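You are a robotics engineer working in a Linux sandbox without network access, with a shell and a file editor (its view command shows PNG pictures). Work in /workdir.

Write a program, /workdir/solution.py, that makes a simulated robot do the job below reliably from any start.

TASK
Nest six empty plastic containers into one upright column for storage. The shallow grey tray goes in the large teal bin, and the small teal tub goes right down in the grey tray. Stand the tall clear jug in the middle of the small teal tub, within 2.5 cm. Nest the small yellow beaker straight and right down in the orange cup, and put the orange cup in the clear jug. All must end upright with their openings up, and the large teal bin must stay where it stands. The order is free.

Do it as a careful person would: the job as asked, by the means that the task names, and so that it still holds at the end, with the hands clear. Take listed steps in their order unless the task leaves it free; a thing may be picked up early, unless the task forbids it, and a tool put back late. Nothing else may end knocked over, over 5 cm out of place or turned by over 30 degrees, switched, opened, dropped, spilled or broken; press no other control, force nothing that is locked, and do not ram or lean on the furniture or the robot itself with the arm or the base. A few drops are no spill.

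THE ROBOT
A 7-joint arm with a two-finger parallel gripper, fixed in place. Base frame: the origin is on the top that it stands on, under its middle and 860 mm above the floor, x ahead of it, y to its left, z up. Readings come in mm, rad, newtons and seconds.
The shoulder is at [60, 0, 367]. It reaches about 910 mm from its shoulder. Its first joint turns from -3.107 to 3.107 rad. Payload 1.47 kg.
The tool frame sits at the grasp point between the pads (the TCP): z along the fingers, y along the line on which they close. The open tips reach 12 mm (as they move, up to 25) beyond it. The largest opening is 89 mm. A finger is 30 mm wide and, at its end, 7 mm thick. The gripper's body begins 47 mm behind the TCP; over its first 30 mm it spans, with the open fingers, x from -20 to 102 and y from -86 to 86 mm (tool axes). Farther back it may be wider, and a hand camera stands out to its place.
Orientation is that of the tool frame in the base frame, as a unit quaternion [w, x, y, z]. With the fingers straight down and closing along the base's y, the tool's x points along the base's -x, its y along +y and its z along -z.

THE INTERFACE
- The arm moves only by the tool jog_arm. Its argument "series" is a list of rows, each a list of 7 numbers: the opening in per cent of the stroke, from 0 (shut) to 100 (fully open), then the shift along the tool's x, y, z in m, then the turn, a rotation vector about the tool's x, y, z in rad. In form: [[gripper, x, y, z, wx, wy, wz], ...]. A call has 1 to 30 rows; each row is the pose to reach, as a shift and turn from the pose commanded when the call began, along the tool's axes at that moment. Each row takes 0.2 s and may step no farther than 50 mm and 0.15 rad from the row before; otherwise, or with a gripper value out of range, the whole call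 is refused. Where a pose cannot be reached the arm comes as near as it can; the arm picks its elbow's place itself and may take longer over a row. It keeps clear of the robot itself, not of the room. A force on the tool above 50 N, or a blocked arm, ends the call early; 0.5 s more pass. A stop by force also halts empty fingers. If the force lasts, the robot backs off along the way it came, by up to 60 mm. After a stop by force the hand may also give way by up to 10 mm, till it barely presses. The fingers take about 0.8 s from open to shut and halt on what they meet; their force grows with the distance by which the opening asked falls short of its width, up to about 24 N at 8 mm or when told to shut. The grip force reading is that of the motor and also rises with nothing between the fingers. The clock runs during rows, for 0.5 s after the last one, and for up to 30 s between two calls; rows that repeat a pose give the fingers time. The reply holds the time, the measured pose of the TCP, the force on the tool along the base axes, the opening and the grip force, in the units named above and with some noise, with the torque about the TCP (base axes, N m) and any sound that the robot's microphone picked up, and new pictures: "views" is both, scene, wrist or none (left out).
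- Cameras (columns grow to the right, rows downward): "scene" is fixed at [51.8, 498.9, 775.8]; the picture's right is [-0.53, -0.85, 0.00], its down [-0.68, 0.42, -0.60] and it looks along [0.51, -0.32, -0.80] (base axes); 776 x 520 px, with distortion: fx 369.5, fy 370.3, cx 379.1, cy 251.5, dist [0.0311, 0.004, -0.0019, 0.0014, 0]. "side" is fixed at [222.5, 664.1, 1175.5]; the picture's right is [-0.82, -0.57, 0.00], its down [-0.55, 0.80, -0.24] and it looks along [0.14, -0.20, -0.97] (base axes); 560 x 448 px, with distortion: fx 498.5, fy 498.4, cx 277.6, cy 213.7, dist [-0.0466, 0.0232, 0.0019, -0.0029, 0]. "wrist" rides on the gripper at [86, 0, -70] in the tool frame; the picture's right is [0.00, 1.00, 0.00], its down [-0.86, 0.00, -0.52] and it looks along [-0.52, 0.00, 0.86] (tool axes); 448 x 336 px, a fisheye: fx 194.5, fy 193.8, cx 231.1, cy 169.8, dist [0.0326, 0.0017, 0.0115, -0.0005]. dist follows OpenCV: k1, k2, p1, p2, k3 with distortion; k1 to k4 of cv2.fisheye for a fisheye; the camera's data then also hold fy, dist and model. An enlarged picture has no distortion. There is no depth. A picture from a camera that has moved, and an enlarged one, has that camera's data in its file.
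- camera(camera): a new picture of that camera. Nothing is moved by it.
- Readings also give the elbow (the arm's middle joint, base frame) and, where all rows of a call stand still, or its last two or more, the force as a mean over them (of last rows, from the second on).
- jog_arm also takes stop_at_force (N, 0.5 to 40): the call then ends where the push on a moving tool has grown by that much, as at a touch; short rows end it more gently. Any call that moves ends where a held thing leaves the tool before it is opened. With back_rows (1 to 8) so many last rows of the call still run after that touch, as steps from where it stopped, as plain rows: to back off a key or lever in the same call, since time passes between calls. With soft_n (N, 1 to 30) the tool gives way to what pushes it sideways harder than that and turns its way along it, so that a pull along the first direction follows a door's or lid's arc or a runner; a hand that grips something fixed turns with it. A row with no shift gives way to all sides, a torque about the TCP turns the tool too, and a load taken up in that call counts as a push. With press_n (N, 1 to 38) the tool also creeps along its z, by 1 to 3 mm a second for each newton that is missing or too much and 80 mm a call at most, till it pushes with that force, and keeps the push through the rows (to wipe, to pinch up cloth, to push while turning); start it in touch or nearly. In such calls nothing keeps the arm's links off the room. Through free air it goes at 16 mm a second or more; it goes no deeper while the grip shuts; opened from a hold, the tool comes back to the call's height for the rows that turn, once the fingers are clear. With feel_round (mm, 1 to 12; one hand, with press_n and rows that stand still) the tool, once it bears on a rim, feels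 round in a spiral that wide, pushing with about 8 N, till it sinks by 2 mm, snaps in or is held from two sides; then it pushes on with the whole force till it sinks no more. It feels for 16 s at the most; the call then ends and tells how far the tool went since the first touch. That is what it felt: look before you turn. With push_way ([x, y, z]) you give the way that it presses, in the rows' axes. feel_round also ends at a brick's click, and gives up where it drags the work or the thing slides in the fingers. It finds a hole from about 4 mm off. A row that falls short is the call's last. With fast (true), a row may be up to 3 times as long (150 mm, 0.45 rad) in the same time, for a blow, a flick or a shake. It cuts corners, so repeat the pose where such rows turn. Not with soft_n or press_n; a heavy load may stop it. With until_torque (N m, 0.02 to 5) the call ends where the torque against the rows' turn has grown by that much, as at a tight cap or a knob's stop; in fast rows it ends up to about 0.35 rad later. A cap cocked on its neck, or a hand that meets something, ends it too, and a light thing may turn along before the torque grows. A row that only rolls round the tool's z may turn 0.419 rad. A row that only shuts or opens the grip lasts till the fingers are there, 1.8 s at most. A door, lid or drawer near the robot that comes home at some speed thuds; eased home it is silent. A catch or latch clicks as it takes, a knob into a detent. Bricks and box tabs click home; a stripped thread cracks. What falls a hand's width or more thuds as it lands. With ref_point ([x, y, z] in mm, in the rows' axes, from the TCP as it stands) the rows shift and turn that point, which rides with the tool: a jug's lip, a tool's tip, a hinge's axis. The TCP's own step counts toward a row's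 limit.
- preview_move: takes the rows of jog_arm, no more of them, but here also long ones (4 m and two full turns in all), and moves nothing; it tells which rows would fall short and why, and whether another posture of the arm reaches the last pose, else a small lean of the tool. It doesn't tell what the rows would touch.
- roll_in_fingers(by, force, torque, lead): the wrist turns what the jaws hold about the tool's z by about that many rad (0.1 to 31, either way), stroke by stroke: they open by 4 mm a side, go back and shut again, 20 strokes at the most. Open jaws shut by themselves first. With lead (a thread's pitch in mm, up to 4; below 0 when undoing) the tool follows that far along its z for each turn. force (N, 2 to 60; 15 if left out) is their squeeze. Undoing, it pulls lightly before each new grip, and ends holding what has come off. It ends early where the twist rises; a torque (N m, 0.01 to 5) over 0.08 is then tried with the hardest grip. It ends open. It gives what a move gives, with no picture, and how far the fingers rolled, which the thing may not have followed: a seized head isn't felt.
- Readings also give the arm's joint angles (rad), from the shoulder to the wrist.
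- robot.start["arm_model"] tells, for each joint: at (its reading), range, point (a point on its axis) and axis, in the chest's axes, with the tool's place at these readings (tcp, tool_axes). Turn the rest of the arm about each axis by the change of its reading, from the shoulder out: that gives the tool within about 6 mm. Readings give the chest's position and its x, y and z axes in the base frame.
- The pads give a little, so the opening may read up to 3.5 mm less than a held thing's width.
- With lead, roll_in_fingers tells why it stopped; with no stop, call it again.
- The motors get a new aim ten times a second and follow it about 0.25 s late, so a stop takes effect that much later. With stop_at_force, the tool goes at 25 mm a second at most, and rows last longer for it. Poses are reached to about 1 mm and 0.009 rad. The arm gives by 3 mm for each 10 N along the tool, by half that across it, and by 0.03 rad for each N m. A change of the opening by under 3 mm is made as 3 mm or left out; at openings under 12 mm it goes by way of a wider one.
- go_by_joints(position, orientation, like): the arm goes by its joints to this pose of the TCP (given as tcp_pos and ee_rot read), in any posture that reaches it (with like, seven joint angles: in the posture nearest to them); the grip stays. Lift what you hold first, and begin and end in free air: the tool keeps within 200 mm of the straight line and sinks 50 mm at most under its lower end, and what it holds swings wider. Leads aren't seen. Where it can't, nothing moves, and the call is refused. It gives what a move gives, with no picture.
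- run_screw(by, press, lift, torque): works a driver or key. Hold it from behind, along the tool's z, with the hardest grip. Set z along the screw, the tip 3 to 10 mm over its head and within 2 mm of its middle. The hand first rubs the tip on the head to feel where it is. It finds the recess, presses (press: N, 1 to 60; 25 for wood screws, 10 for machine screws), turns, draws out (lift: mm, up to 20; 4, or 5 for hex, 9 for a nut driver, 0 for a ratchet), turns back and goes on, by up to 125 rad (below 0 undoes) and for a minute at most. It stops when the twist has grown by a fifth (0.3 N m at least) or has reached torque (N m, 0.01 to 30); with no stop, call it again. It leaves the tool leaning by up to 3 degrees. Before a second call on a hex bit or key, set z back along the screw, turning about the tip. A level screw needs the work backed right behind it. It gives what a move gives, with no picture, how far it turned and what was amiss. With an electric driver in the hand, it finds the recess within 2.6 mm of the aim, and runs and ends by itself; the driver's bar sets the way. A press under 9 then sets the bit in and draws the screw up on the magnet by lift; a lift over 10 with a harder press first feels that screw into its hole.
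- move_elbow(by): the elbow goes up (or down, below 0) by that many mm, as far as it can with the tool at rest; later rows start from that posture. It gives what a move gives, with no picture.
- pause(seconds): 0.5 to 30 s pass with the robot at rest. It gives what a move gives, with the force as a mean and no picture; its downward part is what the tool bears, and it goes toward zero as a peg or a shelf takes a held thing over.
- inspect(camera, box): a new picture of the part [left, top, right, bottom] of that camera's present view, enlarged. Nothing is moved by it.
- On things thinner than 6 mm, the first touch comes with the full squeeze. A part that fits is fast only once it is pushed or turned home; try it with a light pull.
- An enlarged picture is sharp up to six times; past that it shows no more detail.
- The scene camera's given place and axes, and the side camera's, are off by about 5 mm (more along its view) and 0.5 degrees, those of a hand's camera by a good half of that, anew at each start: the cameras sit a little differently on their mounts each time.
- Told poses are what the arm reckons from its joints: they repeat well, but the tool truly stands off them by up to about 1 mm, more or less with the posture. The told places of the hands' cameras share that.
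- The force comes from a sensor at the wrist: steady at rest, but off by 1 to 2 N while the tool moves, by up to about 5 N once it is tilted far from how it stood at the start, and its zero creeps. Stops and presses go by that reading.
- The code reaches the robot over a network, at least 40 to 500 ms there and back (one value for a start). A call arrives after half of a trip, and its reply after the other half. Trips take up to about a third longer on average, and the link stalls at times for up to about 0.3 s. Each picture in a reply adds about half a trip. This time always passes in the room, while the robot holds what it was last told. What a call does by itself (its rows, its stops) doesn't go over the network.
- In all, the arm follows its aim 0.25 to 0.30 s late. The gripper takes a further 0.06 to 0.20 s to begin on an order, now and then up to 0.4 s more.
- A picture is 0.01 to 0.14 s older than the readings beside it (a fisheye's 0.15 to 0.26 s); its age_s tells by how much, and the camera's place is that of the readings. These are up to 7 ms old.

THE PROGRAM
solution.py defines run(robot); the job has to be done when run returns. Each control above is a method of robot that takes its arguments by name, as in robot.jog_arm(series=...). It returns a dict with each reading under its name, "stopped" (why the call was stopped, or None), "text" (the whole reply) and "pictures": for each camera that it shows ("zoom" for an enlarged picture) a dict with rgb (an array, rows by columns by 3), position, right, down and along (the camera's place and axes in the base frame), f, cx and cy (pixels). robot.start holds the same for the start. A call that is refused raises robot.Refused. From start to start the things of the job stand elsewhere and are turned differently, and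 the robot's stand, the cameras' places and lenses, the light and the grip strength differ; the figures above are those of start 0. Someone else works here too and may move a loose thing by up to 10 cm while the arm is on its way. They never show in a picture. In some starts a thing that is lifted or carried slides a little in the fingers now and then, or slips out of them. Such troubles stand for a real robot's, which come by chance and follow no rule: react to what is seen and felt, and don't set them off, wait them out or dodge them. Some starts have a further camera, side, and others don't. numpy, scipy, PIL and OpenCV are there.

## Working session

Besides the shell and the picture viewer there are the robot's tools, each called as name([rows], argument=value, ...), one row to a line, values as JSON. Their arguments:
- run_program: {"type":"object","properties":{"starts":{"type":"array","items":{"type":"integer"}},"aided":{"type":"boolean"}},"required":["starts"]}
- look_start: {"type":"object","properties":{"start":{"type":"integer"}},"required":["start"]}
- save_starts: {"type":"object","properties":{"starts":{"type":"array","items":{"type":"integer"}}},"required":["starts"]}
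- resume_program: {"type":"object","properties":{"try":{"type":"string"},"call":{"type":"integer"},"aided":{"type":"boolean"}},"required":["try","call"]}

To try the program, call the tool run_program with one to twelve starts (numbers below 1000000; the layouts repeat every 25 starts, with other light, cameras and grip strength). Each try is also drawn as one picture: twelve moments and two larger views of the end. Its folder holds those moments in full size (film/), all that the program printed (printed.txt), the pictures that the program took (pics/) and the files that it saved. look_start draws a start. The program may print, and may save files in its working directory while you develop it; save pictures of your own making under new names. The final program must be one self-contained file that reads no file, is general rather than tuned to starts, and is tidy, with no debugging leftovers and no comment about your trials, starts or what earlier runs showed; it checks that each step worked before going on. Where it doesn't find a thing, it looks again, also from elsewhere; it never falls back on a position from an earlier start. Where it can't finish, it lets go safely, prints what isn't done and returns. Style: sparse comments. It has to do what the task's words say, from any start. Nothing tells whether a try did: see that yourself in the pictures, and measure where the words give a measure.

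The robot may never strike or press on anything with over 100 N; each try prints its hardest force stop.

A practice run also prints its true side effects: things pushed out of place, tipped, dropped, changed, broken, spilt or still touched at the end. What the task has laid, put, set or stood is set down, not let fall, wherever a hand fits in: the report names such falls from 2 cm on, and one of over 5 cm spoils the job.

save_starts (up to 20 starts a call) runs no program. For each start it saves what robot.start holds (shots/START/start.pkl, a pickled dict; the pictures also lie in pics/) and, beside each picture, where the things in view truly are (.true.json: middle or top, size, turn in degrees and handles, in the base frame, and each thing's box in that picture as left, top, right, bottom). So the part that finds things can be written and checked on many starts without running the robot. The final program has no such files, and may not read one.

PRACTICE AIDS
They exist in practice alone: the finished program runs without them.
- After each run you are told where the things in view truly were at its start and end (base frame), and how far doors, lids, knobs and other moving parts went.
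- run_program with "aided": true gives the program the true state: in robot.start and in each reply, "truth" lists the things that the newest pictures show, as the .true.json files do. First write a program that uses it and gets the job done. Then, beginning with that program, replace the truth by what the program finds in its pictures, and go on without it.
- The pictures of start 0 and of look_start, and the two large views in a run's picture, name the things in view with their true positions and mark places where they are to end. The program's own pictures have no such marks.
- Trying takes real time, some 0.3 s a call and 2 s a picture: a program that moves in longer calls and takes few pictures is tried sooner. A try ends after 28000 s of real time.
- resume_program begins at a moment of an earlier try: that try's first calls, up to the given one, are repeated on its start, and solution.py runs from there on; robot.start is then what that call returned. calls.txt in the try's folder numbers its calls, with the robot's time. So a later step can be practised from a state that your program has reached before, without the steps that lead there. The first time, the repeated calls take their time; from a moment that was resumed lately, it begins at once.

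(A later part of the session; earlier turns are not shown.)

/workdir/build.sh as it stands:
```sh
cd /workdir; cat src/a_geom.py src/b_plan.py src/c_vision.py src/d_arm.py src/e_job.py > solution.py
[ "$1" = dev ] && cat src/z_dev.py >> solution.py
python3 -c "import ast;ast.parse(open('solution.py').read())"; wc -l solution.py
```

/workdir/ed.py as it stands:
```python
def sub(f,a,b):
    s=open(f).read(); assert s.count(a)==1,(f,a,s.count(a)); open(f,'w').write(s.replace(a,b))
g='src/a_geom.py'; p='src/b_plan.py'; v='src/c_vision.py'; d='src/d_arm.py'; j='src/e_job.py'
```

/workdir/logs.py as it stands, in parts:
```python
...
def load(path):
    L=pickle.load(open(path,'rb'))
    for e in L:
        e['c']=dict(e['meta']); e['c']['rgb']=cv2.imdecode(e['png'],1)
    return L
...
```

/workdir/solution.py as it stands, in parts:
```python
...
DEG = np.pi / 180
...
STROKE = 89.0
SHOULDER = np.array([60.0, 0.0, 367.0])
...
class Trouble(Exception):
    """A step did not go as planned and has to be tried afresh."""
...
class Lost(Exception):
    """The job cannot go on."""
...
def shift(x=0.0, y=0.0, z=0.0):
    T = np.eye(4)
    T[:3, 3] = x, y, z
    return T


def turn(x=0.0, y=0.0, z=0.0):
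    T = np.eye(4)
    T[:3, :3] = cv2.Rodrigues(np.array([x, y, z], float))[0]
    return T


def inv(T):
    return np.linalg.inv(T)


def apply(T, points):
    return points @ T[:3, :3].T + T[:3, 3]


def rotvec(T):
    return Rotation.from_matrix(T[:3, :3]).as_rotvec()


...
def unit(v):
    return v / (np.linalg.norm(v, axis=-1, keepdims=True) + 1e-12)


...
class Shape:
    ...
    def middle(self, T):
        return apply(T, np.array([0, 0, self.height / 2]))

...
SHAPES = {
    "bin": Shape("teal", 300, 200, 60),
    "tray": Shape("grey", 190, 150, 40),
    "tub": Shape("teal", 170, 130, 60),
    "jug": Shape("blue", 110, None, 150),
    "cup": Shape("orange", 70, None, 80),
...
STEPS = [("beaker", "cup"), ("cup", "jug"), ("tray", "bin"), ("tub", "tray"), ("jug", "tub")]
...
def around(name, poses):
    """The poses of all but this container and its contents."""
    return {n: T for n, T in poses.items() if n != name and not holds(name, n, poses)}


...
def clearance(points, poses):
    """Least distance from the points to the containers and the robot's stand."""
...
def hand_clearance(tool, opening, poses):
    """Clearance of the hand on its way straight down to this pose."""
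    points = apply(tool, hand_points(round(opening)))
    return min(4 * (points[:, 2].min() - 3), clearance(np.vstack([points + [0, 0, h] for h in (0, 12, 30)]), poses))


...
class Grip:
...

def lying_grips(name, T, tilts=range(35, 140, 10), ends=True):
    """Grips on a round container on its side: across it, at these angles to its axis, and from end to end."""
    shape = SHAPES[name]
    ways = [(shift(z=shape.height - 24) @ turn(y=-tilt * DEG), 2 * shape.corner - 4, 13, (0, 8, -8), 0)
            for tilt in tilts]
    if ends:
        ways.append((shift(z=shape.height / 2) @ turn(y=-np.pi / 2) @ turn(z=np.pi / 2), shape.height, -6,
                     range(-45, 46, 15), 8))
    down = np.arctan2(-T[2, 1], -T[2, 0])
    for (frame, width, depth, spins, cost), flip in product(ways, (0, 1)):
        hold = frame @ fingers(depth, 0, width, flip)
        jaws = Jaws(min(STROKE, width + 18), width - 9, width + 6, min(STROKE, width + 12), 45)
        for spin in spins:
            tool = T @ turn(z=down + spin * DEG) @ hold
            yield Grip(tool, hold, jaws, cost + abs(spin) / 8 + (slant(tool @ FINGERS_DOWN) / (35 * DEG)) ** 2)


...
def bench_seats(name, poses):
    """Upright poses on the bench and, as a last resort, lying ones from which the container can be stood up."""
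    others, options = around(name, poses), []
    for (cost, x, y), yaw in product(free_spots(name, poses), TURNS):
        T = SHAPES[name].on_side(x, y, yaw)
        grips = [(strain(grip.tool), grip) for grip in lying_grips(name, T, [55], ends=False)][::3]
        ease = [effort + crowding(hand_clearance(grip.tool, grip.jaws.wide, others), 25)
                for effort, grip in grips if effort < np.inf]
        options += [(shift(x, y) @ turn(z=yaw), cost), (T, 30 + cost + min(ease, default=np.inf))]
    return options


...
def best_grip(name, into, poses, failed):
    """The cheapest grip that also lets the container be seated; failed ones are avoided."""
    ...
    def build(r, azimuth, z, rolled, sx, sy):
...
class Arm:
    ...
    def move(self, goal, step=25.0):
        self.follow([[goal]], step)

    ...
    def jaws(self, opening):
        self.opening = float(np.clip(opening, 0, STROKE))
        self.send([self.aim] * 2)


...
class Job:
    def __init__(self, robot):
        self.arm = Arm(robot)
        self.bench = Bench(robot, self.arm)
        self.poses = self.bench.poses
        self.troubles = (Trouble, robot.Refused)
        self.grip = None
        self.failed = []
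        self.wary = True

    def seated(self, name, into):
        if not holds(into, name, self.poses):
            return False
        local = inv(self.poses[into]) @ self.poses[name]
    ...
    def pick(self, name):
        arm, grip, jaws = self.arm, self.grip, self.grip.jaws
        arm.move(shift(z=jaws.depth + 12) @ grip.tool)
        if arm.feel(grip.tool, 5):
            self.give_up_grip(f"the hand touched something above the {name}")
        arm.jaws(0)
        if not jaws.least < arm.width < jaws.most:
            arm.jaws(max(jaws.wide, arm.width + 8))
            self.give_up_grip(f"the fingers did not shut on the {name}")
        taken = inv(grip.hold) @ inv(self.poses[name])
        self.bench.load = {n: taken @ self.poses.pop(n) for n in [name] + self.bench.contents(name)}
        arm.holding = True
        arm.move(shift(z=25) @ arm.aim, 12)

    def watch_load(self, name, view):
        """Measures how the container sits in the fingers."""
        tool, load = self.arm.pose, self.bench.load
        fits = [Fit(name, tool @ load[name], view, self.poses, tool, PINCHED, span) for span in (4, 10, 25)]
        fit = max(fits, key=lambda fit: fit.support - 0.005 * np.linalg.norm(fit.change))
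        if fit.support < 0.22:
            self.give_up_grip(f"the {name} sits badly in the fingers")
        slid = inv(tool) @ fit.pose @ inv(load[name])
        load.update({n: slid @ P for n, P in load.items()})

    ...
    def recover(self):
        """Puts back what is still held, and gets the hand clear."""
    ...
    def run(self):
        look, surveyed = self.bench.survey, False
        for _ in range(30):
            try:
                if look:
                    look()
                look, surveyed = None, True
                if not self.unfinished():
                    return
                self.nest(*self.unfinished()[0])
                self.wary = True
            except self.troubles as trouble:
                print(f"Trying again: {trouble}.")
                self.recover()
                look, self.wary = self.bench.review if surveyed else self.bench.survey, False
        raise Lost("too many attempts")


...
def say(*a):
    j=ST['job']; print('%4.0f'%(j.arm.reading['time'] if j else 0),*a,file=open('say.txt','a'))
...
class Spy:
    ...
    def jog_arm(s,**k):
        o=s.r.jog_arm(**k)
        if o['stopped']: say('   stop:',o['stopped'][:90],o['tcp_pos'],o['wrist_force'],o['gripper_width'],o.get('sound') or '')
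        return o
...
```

```bash
cd /workdir; grep -v "fit #.* \(look\|shows\) \(bin\|tub\|tray\|jug\|cup\)" runs/023_start85/say.txt | sed -n 8,75p | grep -v "t87.0" | cut -c1-190; echo; grep -n "left the\|pick " runs/023_start92/say.txt | cut -c1-200; grep -n "look beaker" runs/023_start85/say.txt | sort -t's' -k2 | tail -2 | cut -c1-200
```

```text
  50   fit #14 look beaker s0.88 n171 [ 1.5 -2.1  0.1 -0.  -0.  -0. ] [217.8 -73.4  35.1] y-0 t0.0  TRUE [219.0, -74.0, 35.0] y92 t0
  50 hover beaker
  52   fit #15 hover beaker s0.05 n175 [ 4.5 -6.2  0.   0.   0.  -0. ] [222.3 -79.6  35.1] y-0 t0.0  TRUE [215.0, -21.0, 35.0] y95 t0
  52   RAISED in hover Trouble('the beaker is not below the fingers')
  52   RAISED in nest Trouble('the beaker is not below the fingers')
  52 recover
  54 review
  58 square_up
  60   -> [-0.4 -0.4 -0.   2.1 -0.   1.4  0. ]
  79   fit #21 look beaker s0.06 n173 [-11.5  -8.5   5.6   0.    0.   -0. ] [206.3 -82.   40.7] y-0 t0.0  TRUE [215.0, -21.0, 35.0] y95 t0
  79 find ['beaker']
  84 square_up
  84   -> [-0.5 -0.4  0.   2.1  0.   1.4 -0. ]
  91   fit #26 look beaker s0.88 n173 [-7.1 -2.9  0.1 -0.  -0.  -0. ] [214.9 -20.9  35.1] y-0 t0.0  TRUE [215.0, -21.0, 35.0] y95 t0
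  91 nest beaker cup
  96   fit #28 look beaker s0.86 n172 [ 0.  -0.2 -0.1 -0.  -0.   0. ] [214.9 -21.   35. ] y0 t0.0  TRUE [215.0, -21.0, 35.0] y95 t0
  96 hover beaker
  99   fit #29 hover beaker s0.85 n176 [-0.1  0.3 -0.  -0.  -0.   0. ] [214.8 -20.7  35. ] y0 t0.0  TRUE [215.0, -21.0, 35.0] y95 t0
  99   -> grip cost 4.4 roll -7 slant 14/14 wd 150 hold [ 5.  0. 80.]
  99 pick beaker
 106   -> (57.6, [0.2, -0.4, -0.2])
 106   fit #30 watch_load beaker s0.76 n106 [ 0.2 -0.6 -0.2  0.4  0.3  0.1] [215.5 -19.8  60.3] y-15 t1.1  TRUE [215.0, -21.0, 60.0] y95 t0
 106   fit #30 watch_load beaker s0.76 n106 [ 0.2 -0.6 -0.2  0.4  0.3  0.1] [215.5 -19.8  60.3] y-15 t1.1  TRUE [215.0, -21.0, 60.0] y95 t0
 106   fit #30 watch_load beaker s0.76 n106 [ 0.2 -0.6 -0.2  0.4  0.3  0.1] [215.5 -19.8  60.3] y-15 t1.1  TRUE [215.0, -21.0, 60.0] y95 t0
 106 line_up beaker cup
 106    stop: stopped in row 7: the held thing left the tool; the commanded pose is now the measured one [236.5, -25.9, 195.0] [0.2, 0.0, -0.3] 14.1 
 108   RAISED in line_up Trouble('the load slipped out of the fingers')
 108   RAISED in nest Trouble('the load slipped out of the fingers')
 108 recover
 108 release
 110   -> ([236.6, -26.2, 194.9], [0.5, -0.3, -0.5])
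 112 review
 116 square_up
 117   -> [-0.1 -0.4  0.   2.1  0.   1.4  0. ]
 135   fit #36 look beaker s0.04 n172 [ 1.1  6.9  0.2  0.   0.  -0. ] [235.6 -17.2  35.2] y-16 t0.0  TRUE [155.0, -68.0, 27.0] y95 t88
 135 find ['beaker']
 140 square_up
 141   -> [-0.1 -0.4  0.   2.1 -0.   1.3  0. ]
 148   fit #41 look beaker s0.18 n173 [  1.8 -14.5  -5.3  -0.    0.   -0. ] [165.8 -83.5  29.7] y-16 t0.0  TRUE [155.0, -68.0, 27.0] y95 t88
 150 nest beaker cup
 155 stand_up beaker
 155   RAISED in stand_up NoWay('there is no way to grip the beaker')

21:  59 pick beaker
22:  67   RAISED in pick Trouble('the fingers did not shut on the beaker')
52: 120 pick beaker
79: 159 pick cup
105: 211 pick tray
111: 220    stop: stopped in row 6: the held thing left the tool; the commanded pose is now the measured one [535.9, 611.5, 137.1] [-1.0, -0.3, 1.1] 0.0 
136: 259 pick tray
157: 303 pick tub
184: 344 pick jug
17:  50   fit #14 look beaker s0.88 n171 [ 1.5 -2.1  0.1 -0.  -0.  -0. ] [217.8 -73.4  35.1] y-0 t0.0  TRUE [219.0, -74.0, 35.0] y92 t0
43:  91   fit #26 look beaker s0.88 n173 [-7.1 -2.9  0.1 -0.  -0.  -0. ] [214.9 -20.9  35.1] y-0 t0.0  TRUE [215.0, -21.0, 35.0] y95 t0
```

View /workdir/runs/023_start85/film.png

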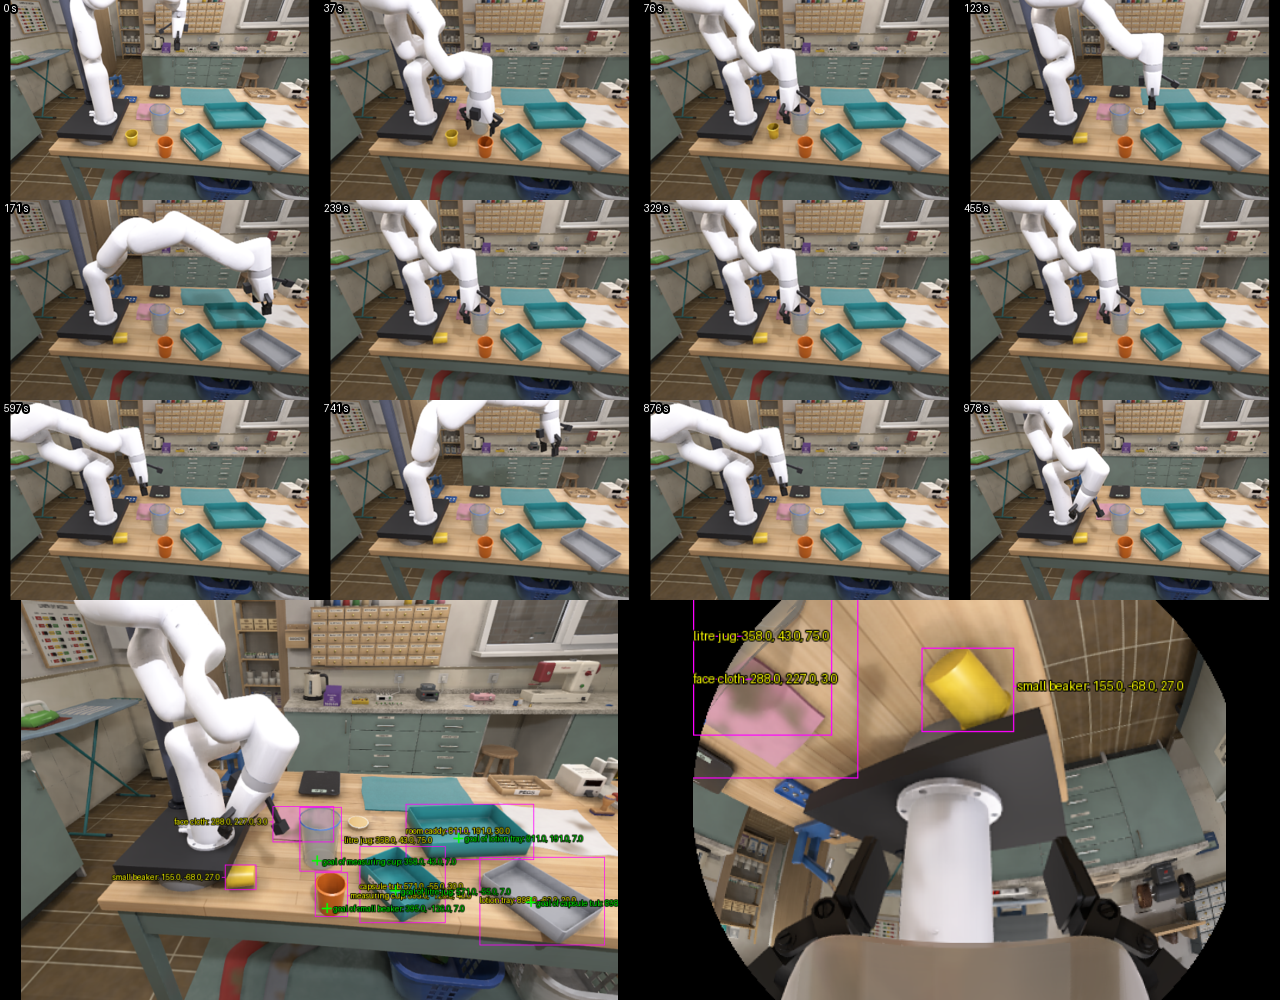

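```bash
cd /workdir && python3 - <<'E'
from ed import *
sub(p,'''def lying_grips(name, T, tilts=range(35, 140, 10), ends=True):
    """Grips on a round container on its side: across it, at these angles to its axis, and from end to end."""
    shape = SHAPES[name]
    ways = [(shift(z=shape.height - 24) @ turn(y=-tilt * DEG), 2 * shape.corner - 4, 13, (0, 8, -8), 0)
            for tilt in tilts]
    if ends:
        ways.append((shift(z=shape.height / 2) @ turn(y=-np.pi / 2) @ turn(z=np.pi / 2), shape.height, -6,
                     range(-45, 46, 15), 8))
''','''def lying_grips(name, T, tilts=range(35, 150, 10), awkward=True):
    """Grips on a round container on its side, at these angles to its axis.

    They go across it near its rim or, if awkward ones will do, near its foot or from end to end.
    """
    shape = SHAPES[name]
    levels = [(shape.height - 24, 4, 0), (16, 7, 5)][:1 + awkward]
    ways = [(shift(z=z) @ turn(y=-tilt * DEG), 2 * shape.corner - less, 13, (0, 8, -8), cost)
            for tilt, (z, less, cost) in product(tilts, levels)]
    if awkward:
        ways.append((shift(z=shape.height / 2) @ turn(y=-np.pi / 2) @ turn(z=np.pi / 2), shape.height, -6,
                     range(-45, 46, 15), 8))
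''')
sub(p,"[55], ends=False)","[55], awkward=False)")
sub(j,"""        arm.holding = True
        arm.move(shift(z=25) @ arm.aim, 12)
""","""        arm.holding = True
        self.lift(name)

    def lift(self, name):
        \"\"\"Raises the load a little, after drawing it out if it has rolled under the edge of the stand.\"\"\"
        points = apply(self.arm.aim @ self.bench.load[name], SHAPES[name].surface)
        away = unit((self.arm.aim[:3, 3] - SHOULDER) * [1, 1, 0])
        if clearance(points, {}) < 0:
            needed = next((d for d in range(10, 80, 5) if clearance(points + d * away, {}) > 10), 80)
            self.arm.move(shift(*needed * away[:2], 4) @ self.arm.aim, 12)
        self.arm.move(shift(z=25) @ self.arm.aim, 12)
""")
sub(j,"""        look, surveyed = self.bench.survey, False
""","""        look, surveyed, dead_ends = self.bench.survey, False, 0
""")
sub(j,"""                self.wary = True
            except self.troubles as trouble:
                print(f"Trying again: {trouble}.")
                self.recover()
""","""                self.wary, dead_ends = True, 0
            except self.troubles as trouble:
                self.recover()
                dead_ends += isinstance(trouble, NoWay)
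                if dead_ends > 3:
                    raise Lost(trouble)
                print(f"Trying again: {trouble}.")
""")
E
cat t_stand.py; cat > src/z_drop.py <<'E'

DROP,KEEP=DROPSPEC
STEPS[:]=[s for s in STEPS if s[0] in KEEP]
_send=Arm.send
def send(s,poses,**o):
    j=ST['job']; f=sys._getframe(1); names=set()
    while f: names.add(f.f_code.co_name); f=f.f_back
    if s.holding and 'line_up' in names and 'travel' in names and not ST.get('dropped') and next(iter(j.bench.load)) in DROP:
        rng=np.random.default_rng(int(abs(sum(s.robot.start['pictures']['scene']['position']))*100))
        name=next(iter(j.bench.load))
        if name==DROP[int(rng.integers(len(DROP)))]:
            ST['dropped']=1; k=int(rng.integers(3,max(4,min(len(poses),30)-2))); part=poses[:k+2]; back=inv(s.aim); w=min(89,s.width+14)
            rows=[[0 if i<k-1 else 100*w/STROKE,*((back@T)[:3,3]/1000),*rotvec(back@T)] for i,T in enumerate(part)]
            s.reading=s.robot.jog_arm(series=np.array(rows).tolist()); s.aim=s.pose; s.holding=False
            say('DROPPED',name,k,len(poses),s.reading['tcp_pos']); raise Trouble('test drop')
    return _send(s,poses,**o)
Arm.send=send
E
cat > build_drop.sh <<'E'
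cd /workdir; sh build.sh dev; sed "s/DROPSPEC/$1/" src/z_drop.py >> solution.py
E
sh build.sh dev; python3 - <<'E'
from dev import *
L=pickle.load(open('runs/023_start85/log.pkl','rb')); P=dict(L[-1]['poses']); print(SHAPES['beaker'].middle(P['beaker']),P['beaker'][:3,2])
g=best_grip('beaker',bench_seats('beaker',P),P,[]); print(g.cost,g.tool.round(2),g.seat.round(1),hand_clearance(g.tool,g.jaws.wide,around('beaker',P)))
E
```

```text
import pickle, json, glob, time, sys, numpy as np
from solution import *
TRUE={'bin':'room caddy','tray':'lotion tray','tub':'capsule tub','jug':'litre jug','cup':'measuring cup','beaker':'small beaker'}
rng=np.random.default_rng(1); R={}
for s in range(25):
    T={}
    for f in glob.glob(f'shots/{s}/pics/*.true.json'):
        for t in json.load(open(f))['things']: T[t['name']]=t
    P0={n:shift(*T[m]['centre'][:2])@turn(z=T[m]['yaw']*DEG) for n,m in TRUE.items()}
    out='%2d'%s; t0=time.time()
    for name in ('beaker','beaker','beaker','cup'):
        while True:
            poses=dict(P0)
            a=rng.uniform(-np.pi,np.pi); xy=P0[name][:2,3]+rng.uniform(30,90)*np.array([np.cos(a),np.sin(a)])
            poses[name]=SHAPES[name].on_side(*xy,rng.uniform(-np.pi,np.pi))
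            if name=='cup': poses['beaker']=poses['cup']@shift(z=4)
            if clearance(apply(poses[name],SHAPES[name].surface),around(name,poses))>0 and not any(holds(n,name,{n:P,name:shift(*xy)}) for n,P in around(name,poses).items()): break
        gap=clearance(apply(poses[name],SHAPES[name].surface),around(name,poses)); res=None
        for k in range(3):
            try: g=best_grip(name,bench_seats(name,poses),poses,[])
            except NoWay:
                res='none%d'%k
                G=list(lying_grips(name,poses[name]))
                out+=' | %s NONE%d gap%.0f r%.0f az%.0f clear%d reach%d'%(name[0],k,gap,polar(poses[name])[0],wrap(np.arctan2(poses[name][1,2],poses[name][0,2])-polar(poses[name])[1])/DEG,sum(hand_clearance(g.tool,g.jaws.wide,poses)>.3 for g in G),sum(strain(g.tool)<1e9 for g in G)); break
            if not lying(g.seat): res='ok%d'%k; break
            poses[name]=g.seat
            if name=='cup': poses['beaker']=poses['cup']@shift(z=4)
        R[res]=R.get(res,0)+1
        if res is None: out+=' | LOOP'
    if len(out)>3: print(out,'%.1fs'%(time.time()-t0))
print(R)
1392 solution.py
[155.17352295 -66.9463646   26.52107979] [-0.97773244 -0.20327002  0.05215918]
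6.52255570989517 [[ 9.2000e-01  1.9000e-01 -3.3000e-01  1.7663e+02]
 [ 2.3000e-01 -9.7000e-01  7.0000e-02 -6.3690e+01]
 [-3.1000e-01 -1.4000e-01 -9.4000e-01  3.3760e+01]
 [ 0.0000e+00  0.0000e+00  0.0000e+00  1.0000e+00]] [[-0.000e+00 -1.000e+00 -3.000e-01  2.723e+02]
 [ 1.000e-01 -3.000e-01  1.000e+00 -1.272e+02]
 [-1.000e+00  0.000e+00  1.000e-01  2.530e+01]
 [ 0.000e+00  0.000e+00  0.000e+00  1.000e+00]] 6.781167257867679
```

```bash
cd /workdir && sh build_drop.sh "['beaker'],['beaker']"; cat > res.sh <<'E'
# short result per run folder
for d in runs/$1_start*; do echo "== $d $(grep -c . $d/say.txt) $(grep DROPPED $d/say.txt | cut -c1-70) | $(grep -c 'stand_up beaker' $d/say.txt) standups | $(grep END $d/say.txt | cut -c1-50)"; grep "RAISED in nest\|RAISED in find\|Traceback\|Error" $d/say.txt | cut -c1-130 | head -${2:-6}; done
E
```

```text
1392 solution.py
```

run_program(starts=[200,201,202,203,205,206,207,210,211,213,216,220], aided=true)

```text
start 200: the program ran to its end; ended at 143 s after 91 calls; force stops 0; side effects: small beaker tipped; picture: runs/024_start200/film.png
truly, at the start (base frame, mm): lotion tray middle [652.0, 571.0, 20.0], turned 119.0 degrees; room caddy middle [389.0, 672.0, 30.0], turned -135.0 degrees; capsule tub middle [481.0, 424.0, 30.0], turned -135.0 degrees; litre jug middle [315.0, 339.0, 75.0], turned -121.0 degrees; small beaker middle [240.0, 127.0, 35.0], turned -84.0 degrees; measuring cup middle [384.0, 227.0, 40.0], turned -20.0 degrees
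truly, at the end (base frame, mm): lotion tray middle [652.0, 571.0, 20.0], turned 119.0 degrees; room caddy middle [389.0, 672.0, 30.0], turned -135.0 degrees; capsule tub middle [481.0, 424.0, 30.0], turned -135.0 degrees; litre jug middle [315.0, 339.0, 75.0], turned -121.0 degrees; small beaker middle [499.0, 179.0, -833.0], turned -3.0 degrees; measuring cup middle [384.0, 227.0, 40.0], turned -20.0 degrees
Trying again: test drop.
Stopped: not found: beaker.
Not done: the beaker is not seated in the cup.

start 201: the program ran to its end; ended at 1455 s after 715 calls; force stops 0; side effects: small beaker tipped; picture: runs/024_start201/film.png
truly, at the start (base frame, mm): lotion tray middle [879.0, -53.0, 20.0], turned -164.0 degrees; room caddy middle [700.0, 200.0, 30.0], turned 180.0 degrees; capsule tub middle [638.0, -20.0, 30.0], turned 78.0 degrees; litre jug middle [420.0, 60.0, 75.0], turned 180.0 degrees; small beaker middle [267.0, -46.0, 35.0], turned 15.0 degrees; measuring cup middle [440.0, -104.0, 40.0], turned 114.0 degrees; open wax tin middle [480.0, 230.0, 7.0], turned 180.0 degrees; face cloth middle [288.0, 227.0, 3.0], its own corners [[381.0, 337.0, 3.0], [184.0, 322.0, 3.0], [198.0, 124.0, 3.0], [395.0, 139.0, 3.0]], 100% lying open
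truly, at the end (base frame, mm): lotion tray middle [879.0, -53.0, 20.0], turned -164.0 degrees; room caddy middle [700.0, 200.0, 30.0], turned 180.0 degrees; capsule tub middle [639.0, -20.0, 30.0], turned 78.0 degrees; litre jug middle [421.0, 61.0, 75.0], turned 180.0 degrees; small beaker middle [505.0, -21.0, 27.0], turned -105.0 degrees; measuring cup middle [441.0, -106.0, 40.0], turned 114.0 degrees; open wax tin middle [480.0, 230.0, 7.0], turned 180.0 degrees; face cloth middle [288.0, 227.0, 3.0], its own corners [[381.0, 337.0, 3.0], [184.0, 322.0, 3.0], [198.0, 124.0, 3.0], [395.0, 139.0, 3.0]], 100% lying open
truly, parts that move: table scale tare button slides from 0 (shut) to 2 (open) mm: -0 at the start, -0 to -0 on the way, -0 at the end
Trying again: the beaker is not below the fingers.
Trying again: test drop.
Trying again: the beaker cannot be turned upright from this grip.
Trying again: the beaker cannot be turned upright from this grip.
Trying again: the beaker cannot be turned upright from this grip.
Trying again: the load slipped out of the fingers.
Trying again: the hand touched something above the beaker.
Trying again: the hand touched something above the beaker.
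Trying again: the hand touched something above the beaker.
Trying again: the hand touched something above the beaker.
Trying again: the hand touched something above the beaker.
Trying again: the hand touched something above the beaker.
Trying again: the hand touched something above the beaker.
Stopped: too many attempts.
Not done: the beaker is not seated in the cup.

start 202: the program ran to its end; ended at 252 s after 140 calls; force stops 0; side effects: small beaker tipped; picture: runs/024_start202/film.png
truly, at the start (base frame, mm): lotion tray middle [647.0, 554.0, 20.0], turned -140.0 degrees; room caddy middle [353.0, 636.0, 30.0], turned -135.0 degrees; capsule tub middle [486.0, 400.0, 30.0], turned -144.0 degrees; litre jug middle [257.0, 392.0, 75.0], turned 46.0 degrees; small beaker middle [224.0, 277.0, 35.0], turned 57.0 degrees; measuring cup middle [370.0, 266.0, 40.0], turned 52.0 degrees; open wax tin middle [177.0, 502.0, 7.0], turned -135.0 degrees; face cloth middle [43.0, 365.0, 3.0], its own corners [[31.0, 508.0, 3.0], [-98.0, 358.0, 3.0], [52.0, 228.0, 3.0], [181.0, 378.0, 3.0]], 100% lying open
truly, at the end (base frame, mm): lotion tray middle [647.0, 554.0, 20.0], turned -140.0 degrees; room caddy middle [353.0, 636.0, 30.0], turned -135.0 degrees; capsule tub middle [486.0, 400.0, 30.0], turned -144.0 degrees; litre jug middle [257.0, 392.0, 75.0], turned 46.0 degrees; small beaker middle [326.0, 356.0, 27.0], turned -33.0 degrees; measuring cup middle [409.0, 278.0, 40.0], turned 6.0 degrees; open wax tin middle [177.0, 502.0, 7.0], turned -135.0 degrees; face cloth middle [43.0, 365.0, 3.0], its own corners [[31.0, 508.0, 3.0], [-98.0, 358.0, 3.0], [52.0, 228.0, 3.0], [181.0, 378.0, 3.0]], 100% lying open
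truly, parts that move: table scale tare button slides from 0 (shut) to 2 (open) mm: -0 at the start, -0 to -0 on the way, -0 at the end
Trying again: test drop.
Trying again: there is no way to grip the beaker.
Trying again: there is no way to grip the beaker.
Trying again: there is no way to grip the beaker.
Stopped: there is no way to grip the beaker.
Not done: the beaker is not seated in the cup.

start 203: the program ran to its end; ended at 283 s after 160 calls; force stops 0; side effects: none; picture: runs/024_start203/film.png
truly, at the start (base frame, mm): lotion tray middle [901.0, -83.0, 20.0], turned 11.0 degrees; room caddy middle [797.0, 201.0, 30.0], turned -176.0 degrees; capsule tub middle [638.0, -14.0, 30.0], turned -1.0 degrees; litre jug middle [429.0, 25.0, 75.0], turned -16.0 degrees; small beaker middle [268.0, -11.0, 35.0], turned 131.0 degrees; measuring cup middle [372.0, -117.0, 40.0], turned 121.0 degrees
truly, at the end (base frame, mm): lotion tray middle [901.0, -83.0, 20.0], turned 11.0 degrees; room caddy middle [797.0, 201.0, 30.0], turned -176.0 degrees; capsule tub middle [638.0, -14.0, 30.0], turned -1.0 degrees; litre jug middle [429.0, 25.0, 75.0], turned -16.0 degrees; small beaker middle [372.0, -118.0, 39.0], turned 21.0 degrees; measuring cup middle [372.0, -118.0, 40.0], turned 121.0 degrees; face cloth middle [288.0, 227.0, 3.0], its own corners [[381.0, 337.0, 3.0], [184.0, 322.0, 3.0], [198.0, 124.0, 3.0], [395.0, 139.0, 3.0]], 100% lying open; open wax tin middle [480.0, 230.0, 7.0], turned 180.0 degrees
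truly, parts that move: table scale tare button slides from 0 (shut) to 2 (open) mm: -0 at the start, -0 to -0 on the way, -0 at the end
Trying again: test drop.
Trying again: the load slipped out of the fingers.

start 205: the program ran to its end; ended at 181 s after 117 calls; force stops 0; side effects: none; picture: runs/024_start205/film.png
truly, at the start (base frame, mm): lotion tray middle [636.0, 594.0, 20.0], turned -135.0 degrees; room caddy middle [465.0, 697.0, 30.0], turned 46.0 degrees; capsule tub middle [506.0, 418.0, 30.0], turned 107.0 degrees; litre jug middle [238.0, 316.0, 75.0], turned -135.0 degrees; small beaker middle [286.0, 190.0, 35.0], turned -24.0 degrees; measuring cup middle [389.0, 262.0, 40.0], turned -135.0 degrees; open wax tin middle [212.0, 537.0, 7.0], turned -135.0 degrees; face cloth middle [78.0, 400.0, 3.0], its own corners [[66.0, 543.0, 3.0], [-62.0, 393.0, 3.0], [88.0, 263.0, 3.0], [216.0, 413.0, 3.0]], 100% lying open
truly, at the end (base frame, mm): lotion tray middle [636.0, 594.0, 20.0], turned -135.0 degrees; room caddy middle [465.0, 697.0, 30.0], turned 46.0 degrees; capsule tub middle [506.0, 418.0, 30.0], turned 107.0 degrees; litre jug middle [256.0, 335.0, 75.0], turned -120.0 degrees; small beaker middle [388.0, 261.0, 39.0], turned -37.0 degrees; measuring cup middle [388.0, 261.0, 40.0], turned -135.0 degrees; face cloth middle [78.0, 400.0, 3.0], its own corners [[66.0, 543.0, 3.0], [-62.0, 393.0, 3.0], [88.0, 263.0, 3.0], [216.0, 413.0, 3.0]], 100% lying open; open wax tin middle [212.0, 537.0, 7.0], turned -135.0 degrees
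Trying again: the beaker is not below the fingers.
Trying again: test drop.

start 206: the program ran to its end; ended at 89 s after 52 calls; force stops 0; side effects: none; picture: runs/024_start206/film.png
truly, at the start (base frame, mm): lotion tray middle [907.0, -74.0, 20.0], turned 81.0 degrees; room caddy middle [764.0, 193.0, 30.0], turned 7.0 degrees; capsule tub middle [591.0, -75.0, 30.0], turned -73.0 degrees; litre jug middle [374.0, 28.0, 75.0], turned 98.0 degrees; small beaker middle [187.0, -28.0, 35.0], turned -16.0 degrees; measuring cup middle [289.0, -100.0, 40.0], turned -178.0 degrees; open wax tin middle [480.0, 230.0, 7.0], turned 180.0 degrees; table scale tare button middle [385.0, 434.0, 19.0], slid to -0.0 (shut 0.0, open 2.0); face cloth middle [288.0, 227.0, 3.0], its own corners [[381.0, 337.0, 3.0], [184.0, 322.0, 3.0], [198.0, 124.0, 3.0], [395.0, 139.0, 3.0]], 100% lying open; table scale middle [330.0, 520.0, 9.0], turned 0.0 degrees
truly, at the end (base frame, mm): lotion tray middle [907.0, -74.0, 20.0], turned 81.0 degrees; room caddy middle [764.0, 193.0, 30.0], turned 7.0 degrees; capsule tub middle [591.0, -75.0, 30.0], turned -73.0 degrees; litre jug middle [374.0, 28.0, 75.0], turned 98.0 degrees; small beaker middle [289.0, -103.0, 39.0], turned -27.0 degrees; measuring cup middle [289.0, -103.0, 40.0], turned -178.0 degrees; face cloth middle [288.0, 227.0, 3.0], its own corners [[381.0, 337.0, 3.0], [184.0, 322.0, 3.0], [198.0, 124.0, 3.0], [395.0, 139.0, 3.0]], 100% lying open; open wax tin middle [480.0, 230.0, 7.0], turned 180.0 degrees
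truly, parts that move: table scale tare button slides from 0 (shut) to 2 (open) mm: -0 at the start, -0 to -0 on the way, -0 at the end
Trying again: test drop.

start 207: the program ran to its end; ended at 219 s after 114 calls; force stops 0; side effects: none; picture: runs/024_start207/film.png
truly, at the start (base frame, mm): lotion tray middle [587.0, -655.0, 20.0], turned -43.0 degrees; room caddy middle [636.0, -354.0, 30.0], turned 135.0 degrees; capsule tub middle [421.0, -484.0, 30.0], turned 25.0 degrees; litre jug middle [271.0, -214.0, 75.0], turned 173.0 degrees; small beaker middle [113.0, -180.0, 35.0], turned 175.0 degrees; measuring cup middle [156.0, -303.0, 40.0], turned 111.0 degrees; table scale tare button middle [579.0, 35.0, 19.0], slid to -0.0 (shut 0.0, open 2.0); face cloth middle [365.0, -43.0, 3.0], its own corners [[508.0, -31.0, 3.0], [358.0, 98.0, 3.0], [228.0, -53.0, 3.0], [378.0, -181.0, 3.0]], 100% lying open; open wax tin middle [502.0, -177.0, 7.0], turned 135.0 degrees; table scale middle [601.0, 134.0, 9.0], turned -45.0 degrees; snap stud middle [341.0, 159.0, 7.0], turned -42.0 degrees; snap stud middle [364.0, 182.0, 7.0], turned -41.0 degrees
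truly, at the end (base frame, mm): lotion tray middle [587.0, -655.0, 20.0], turned -43.0 degrees; room caddy middle [636.0, -354.0, 30.0], turned 135.0 degrees; capsule tub middle [421.0, -484.0, 30.0], turned 25.0 degrees; litre jug middle [271.0, -214.0, 75.0], turned 173.0 degrees; small beaker middle [157.0, -300.0, 39.0], turned -165.0 degrees; measuring cup middle [157.0, -300.0, 40.0], turned 112.0 degrees; face cloth middle [365.0, -43.0, 3.0], its own corners [[508.0, -31.0, 3.0], [358.0, 98.0, 3.0], [228.0, -53.0, 3.0], [378.0, -181.0, 3.0]], 100% lying open; open wax tin middle [502.0, -177.0, 7.0], turned 135.0 degrees
truly, parts that move: table scale tare button slides from 0 (shut) to 2 (open) mm: -0 at the start, -0 to -0 on the way, -0 at the end
Trying again: test drop.

start 210: the program ran to its end; ended at 257 s after 120 calls; force stops 0; side effects: none; picture: runs/024_start210/film.png
truly, at the start (base frame, mm): lotion tray middle [898.0, -63.0, 20.0], turned 122.0 degrees; room caddy middle [811.0, 191.0, 30.0], turned -172.0 degrees; capsule tub middle [571.0, -55.0, 30.0], turned -58.0 degrees; litre jug middle [358.0, 43.0, 75.0], turned -127.0 degrees; small beaker middle [219.0, -74.0, 35.0], turned 92.0 degrees; measuring cup middle [395.0, -126.0, 40.0], turned 179.0 degrees
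truly, at the end (base frame, mm): lotion tray middle [898.0, -63.0, 20.0], turned 122.0 degrees; room caddy middle [811.0, 191.0, 30.0], turned -172.0 degrees; capsule tub middle [571.0, -55.0, 30.0], turned -58.0 degrees; litre jug middle [358.0, 43.0, 75.0], turned -127.0 degrees; small beaker middle [393.0, -127.0, 39.0], turned -173.0 degrees; measuring cup middle [393.0, -127.0, 40.0], turned 179.0 degrees; face cloth middle [288.0, 227.0, 3.0], its own corners [[381.0, 337.0, 3.0], [184.0, 322.0, 3.0], [198.0, 124.0, 3.0], [395.0, 139.0, 3.0]], 100% lying open; open wax tin middle [480.0, 230.0, 7.0], turned 180.0 degrees
truly, parts that move: table scale tare button slides from 0 (shut) to 2 (open) mm: -0 at the start, -0 to -0 on the way, -0 at the end
Trying again: test drop.

start 211: the program ran to its end; ended at 320 s after 156 calls; force stops 0; side effects: none; picture: runs/024_start211/film.png
truly, at the start (base frame, mm): lotion tray middle [542.0, -618.0, 20.0], turned 1.0 degrees; room caddy middle [636.0, -354.0, 30.0], turned 135.0 degrees; capsule tub middle [373.0, -441.0, 30.0], turned -54.0 degrees; litre jug middle [402.0, -252.0, 75.0], turned -57.0 degrees; small beaker middle [202.0, -134.0, 35.0], turned 43.0 degrees; measuring cup middle [173.0, -320.0, 40.0], turned 4.0 degrees; face cloth middle [365.0, -43.0, 3.0], its own corners [[508.0, -31.0, 3.0], [358.0, 98.0, 3.0], [228.0, -53.0, 3.0], [378.0, -181.0, 3.0]], 100% lying open; snap stud middle [341.0, 159.0, 7.0], turned -42.0 degrees; table scale tare button middle [579.0, 35.0, 19.0], slid to -0.0 (shut 0.0, open 2.0); snap stud middle [364.0, 182.0, 7.0], turned -41.0 degrees; snap stud middle [319.0, 180.0, 7.0], turned -43.0 degrees; stud tray middle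 [332.0, 191.0, 8.0], turned -45.0 degrees; snap stud middle [344.0, 200.0, 7.0], turned -45.0 degrees; snap stud middle [300.0, 199.0, 7.0], turned -41.0 degrees; open wax tin middle [502.0, -177.0, 7.0], turned 135.0 degrees; snap stud middle [324.0, 223.0, 7.0], turned -44.0 degrees
truly, at the end (base frame, mm): lotion tray middle [542.0, -618.0, 20.0], turned 1.0 degrees; room caddy middle [636.0, -354.0, 30.0], turned 135.0 degrees; capsule tub middle [373.0, -441.0, 30.0], turned -54.0 degrees; litre jug middle [402.0, -252.0, 75.0], turned -57.0 degrees; small beaker middle [173.0, -319.0, 39.0], turned -112.0 degrees; measuring cup middle [173.0, -319.0, 40.0], turned 4.0 degrees; face cloth middle [365.0, -43.0, 3.0], its own corners [[508.0, -31.0, 3.0], [358.0, 98.0, 3.0], [228.0, -53.0, 3.0], [378.0, -181.0, 3.0]], 100% lying open; open wax tin middle [502.0, -177.0, 7.0], turned 135.0 degrees
truly, parts that move: table scale tare button slides from 0 (shut) to 2 (open) mm: -0 at the start, -0 to -0 on the way, -0 at the end
Trying again: test drop.
Trying again: the beaker cannot be turned upright from this grip.

start 213: the program ran to its end; ended at 97 s after 50 calls; force stops 0; side effects: none; picture: runs/024_start213/film.png
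truly, at the start (base frame, mm): lotion tray middle [914.0, -57.0, 20.0], turned -132.0 degrees; room caddy middle [700.0, 200.0, 30.0], turned -180.0 degrees; capsule tub middle [587.0, -4.0, 30.0], turned 92.0 degrees; litre jug middle [429.0, 45.0, 75.0], turned 87.0 degrees; small beaker middle [287.0, 14.0, 35.0], turned 73.0 degrees; measuring cup middle [383.0, -111.0, 40.0], turned 173.0 degrees
truly, at the end (base frame, mm): lotion tray middle [914.0, -57.0, 20.0], turned -132.0 degrees; room caddy middle [700.0, 200.0, 30.0], turned -180.0 degrees; capsule tub middle [587.0, -4.0, 30.0], turned 92.0 degrees; litre jug middle [429.0, 45.0, 75.0], turned 87.0 degrees; small beaker middle [381.0, -110.0, 39.0], turned 85.0 degrees; measuring cup middle [381.0, -111.0, 40.0], turned 173.0 degrees; face cloth middle [288.0, 228.0, 3.0], its own corners [[381.0, 337.0, 3.0], [184.0, 322.0, 3.0], [198.0, 124.0, 3.0], [395.0, 139.0, 3.0]], 100% lying open; open wax tin middle [480.0, 230.0, 7.0], turned -180.0 degrees
truly, parts that move: table scale tare button slides from 0 (shut) to 2 (open) mm: -0 at the start, -0 to -0 on the way, -0 at the end
Trying again: test drop.

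start 216: the program ran to its end; ended at 188 s after 111 calls; force stops 0; side effects: small beaker tipped; picture: runs/024_start216/film.png
truly, at the start (base frame, mm): lotion tray middle [559.0, -648.0, 20.0], turned -133.0 degrees; room caddy middle [641.0, -388.0, 30.0], turned -37.0 degrees; capsule tub middle [371.0, -484.0, 30.0], turned -37.0 degrees; litre jug middle [339.0, -255.0, 75.0], turned 135.0 degrees; small beaker middle [93.0, -198.0, 35.0], turned -128.0 degrees; measuring cup middle [236.0, -387.0, 40.0], turned 171.0 degrees
truly, at the end (base frame, mm): lotion tray middle [559.0, -648.0, 20.0], turned -133.0 degrees; room caddy middle [641.0, -388.0, 30.0], turned -37.0 degrees; capsule tub middle [371.0, -484.0, 30.0], turned -37.0 degrees; litre jug middle [339.0, -255.0, 75.0], turned 135.0 degrees; small beaker middle [247.0, -392.0, 99.0], turned -96.0 degrees; measuring cup middle [238.0, -388.0, 40.0], turned 173.0 degrees; face cloth middle [365.0, -43.0, 3.0], its own corners [[508.0, -31.0, 3.0], [358.0, 98.0, 3.0], [228.0, -53.0, 3.0], [378.0, -181.0, 3.0]], 100% lying open; open wax tin middle [502.0, -177.0, 7.0], turned 135.0 degrees
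truly, parts that move: snap press lever turns from 0 (shut) to 20 (open) degrees: -0 at the start, -0 to -0 on the way, -0 at the end
Trying again: the hand does not get to the beaker.
Trying again: test drop.
Stopped: not found: cup.

start 220: the program ran to its end; ended at 228 s after 130 calls; force stops 0; side effects: none; picture: runs/024_start220/film.png
truly, at the start (base frame, mm): lotion tray middle [896.0, -64.0, 20.0], turned 121.0 degrees; room caddy middle [750.0, 200.0, 30.0], turned 180.0 degrees; capsule tub middle [642.0, -24.0, 30.0], turned -154.0 degrees; litre jug middle [470.0, 60.0, 75.0], turned 180.0 degrees; small beaker middle [251.0, 1.0, 35.0], turned -73.0 degrees; measuring cup middle [449.0, -51.0, 40.0], turned -75.0 degrees
truly, at the end (base frame, mm): lotion tray middle [896.0, -64.0, 20.0], turned 121.0 degrees; room caddy middle [750.0, 200.0, 30.0], turned 180.0 degrees; capsule tub middle [642.0, -24.0, 30.0], turned -154.0 degrees; litre jug middle [470.0, 60.0, 75.0], turned 180.0 degrees; small beaker middle [452.0, -50.0, 39.0], turned 177.0 degrees; measuring cup middle [452.0, -50.0, 40.0], turned -76.0 degrees; face cloth middle [338.0, 227.0, 3.0], its own corners [[431.0, 337.0, 3.0], [234.0, 322.0, 3.0], [248.0, 124.0, 3.0], [445.0, 139.0, 3.0]], 100% lying open; open wax tin middle [530.0, 230.0, 7.0], turned 180.0 degrees
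truly, parts that move: snap press lever turns from 0 (shut) to 20 (open) degrees: -0 at the start, -0 to -0 on the way, -0 at the end; table scale tare button slides from 0 (shut) to 2 (open) mm: -0 at the start, -0 to -0 on the way, -0 at the end
Trying again: test drop.
```

```bash
cd /workdir && ls && cat build.sh && wc -l src/*.py && ls runs | tail -15
```

```text
build.sh
build_aided.sh
build_drop.sh
colstat.py
dev.py
ed.py
ex1.py
ex2.py
ex3.py
ex4.py
lib0.py
logs.py
mont.py
mounts.pkl
old
pics
plantest.py
res.sh
runs
shots
show.sh
solution.py
src
start0
summ.py
t_57.py
t_all.py
t_coarse.py
t_coarse2.py
t_dbg.py
t_f.py
t_false.py
t_far.py
t_fit.py
t_g.py
t_geom.py
t_hand.py
t_held.py
t_held2.py
t_lean.py
t_lie.py
t_lie2.py
t_mount.py
t_mover.py
t_moves.py
t_reach.py
t_res.py
t_shows.py
t_slide.py
t_stand.py
t_v.py
t_view.py
t_wb.py
tab.py
v
cd /workdir; cat src/a_geom.py src/b_plan.py src/c_vision.py src/d_arm.py src/e_job.py > solution.py
[ "$1" = dev ] && cat src/z_dev.py >> solution.py
python3 -c "import ast;ast.parse(open('solution.py').read())"; wc -l solution.py
  283 src/a_geom.py
  284 src/b_plan.py
  243 src/c_vision.py
   85 src/d_arm.py
  435 src/e_job.py
  105 src/x_aided.py
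   62 src/z_dev.py
   17 src/z_drop.py
 1514 total
023_start91
023_start92
023_start93
024_start200
024_start201
024_start202
024_start203
024_start205
024_start206
024_start207
024_start210
024_start211
024_start213
024_start216
024_start220
```

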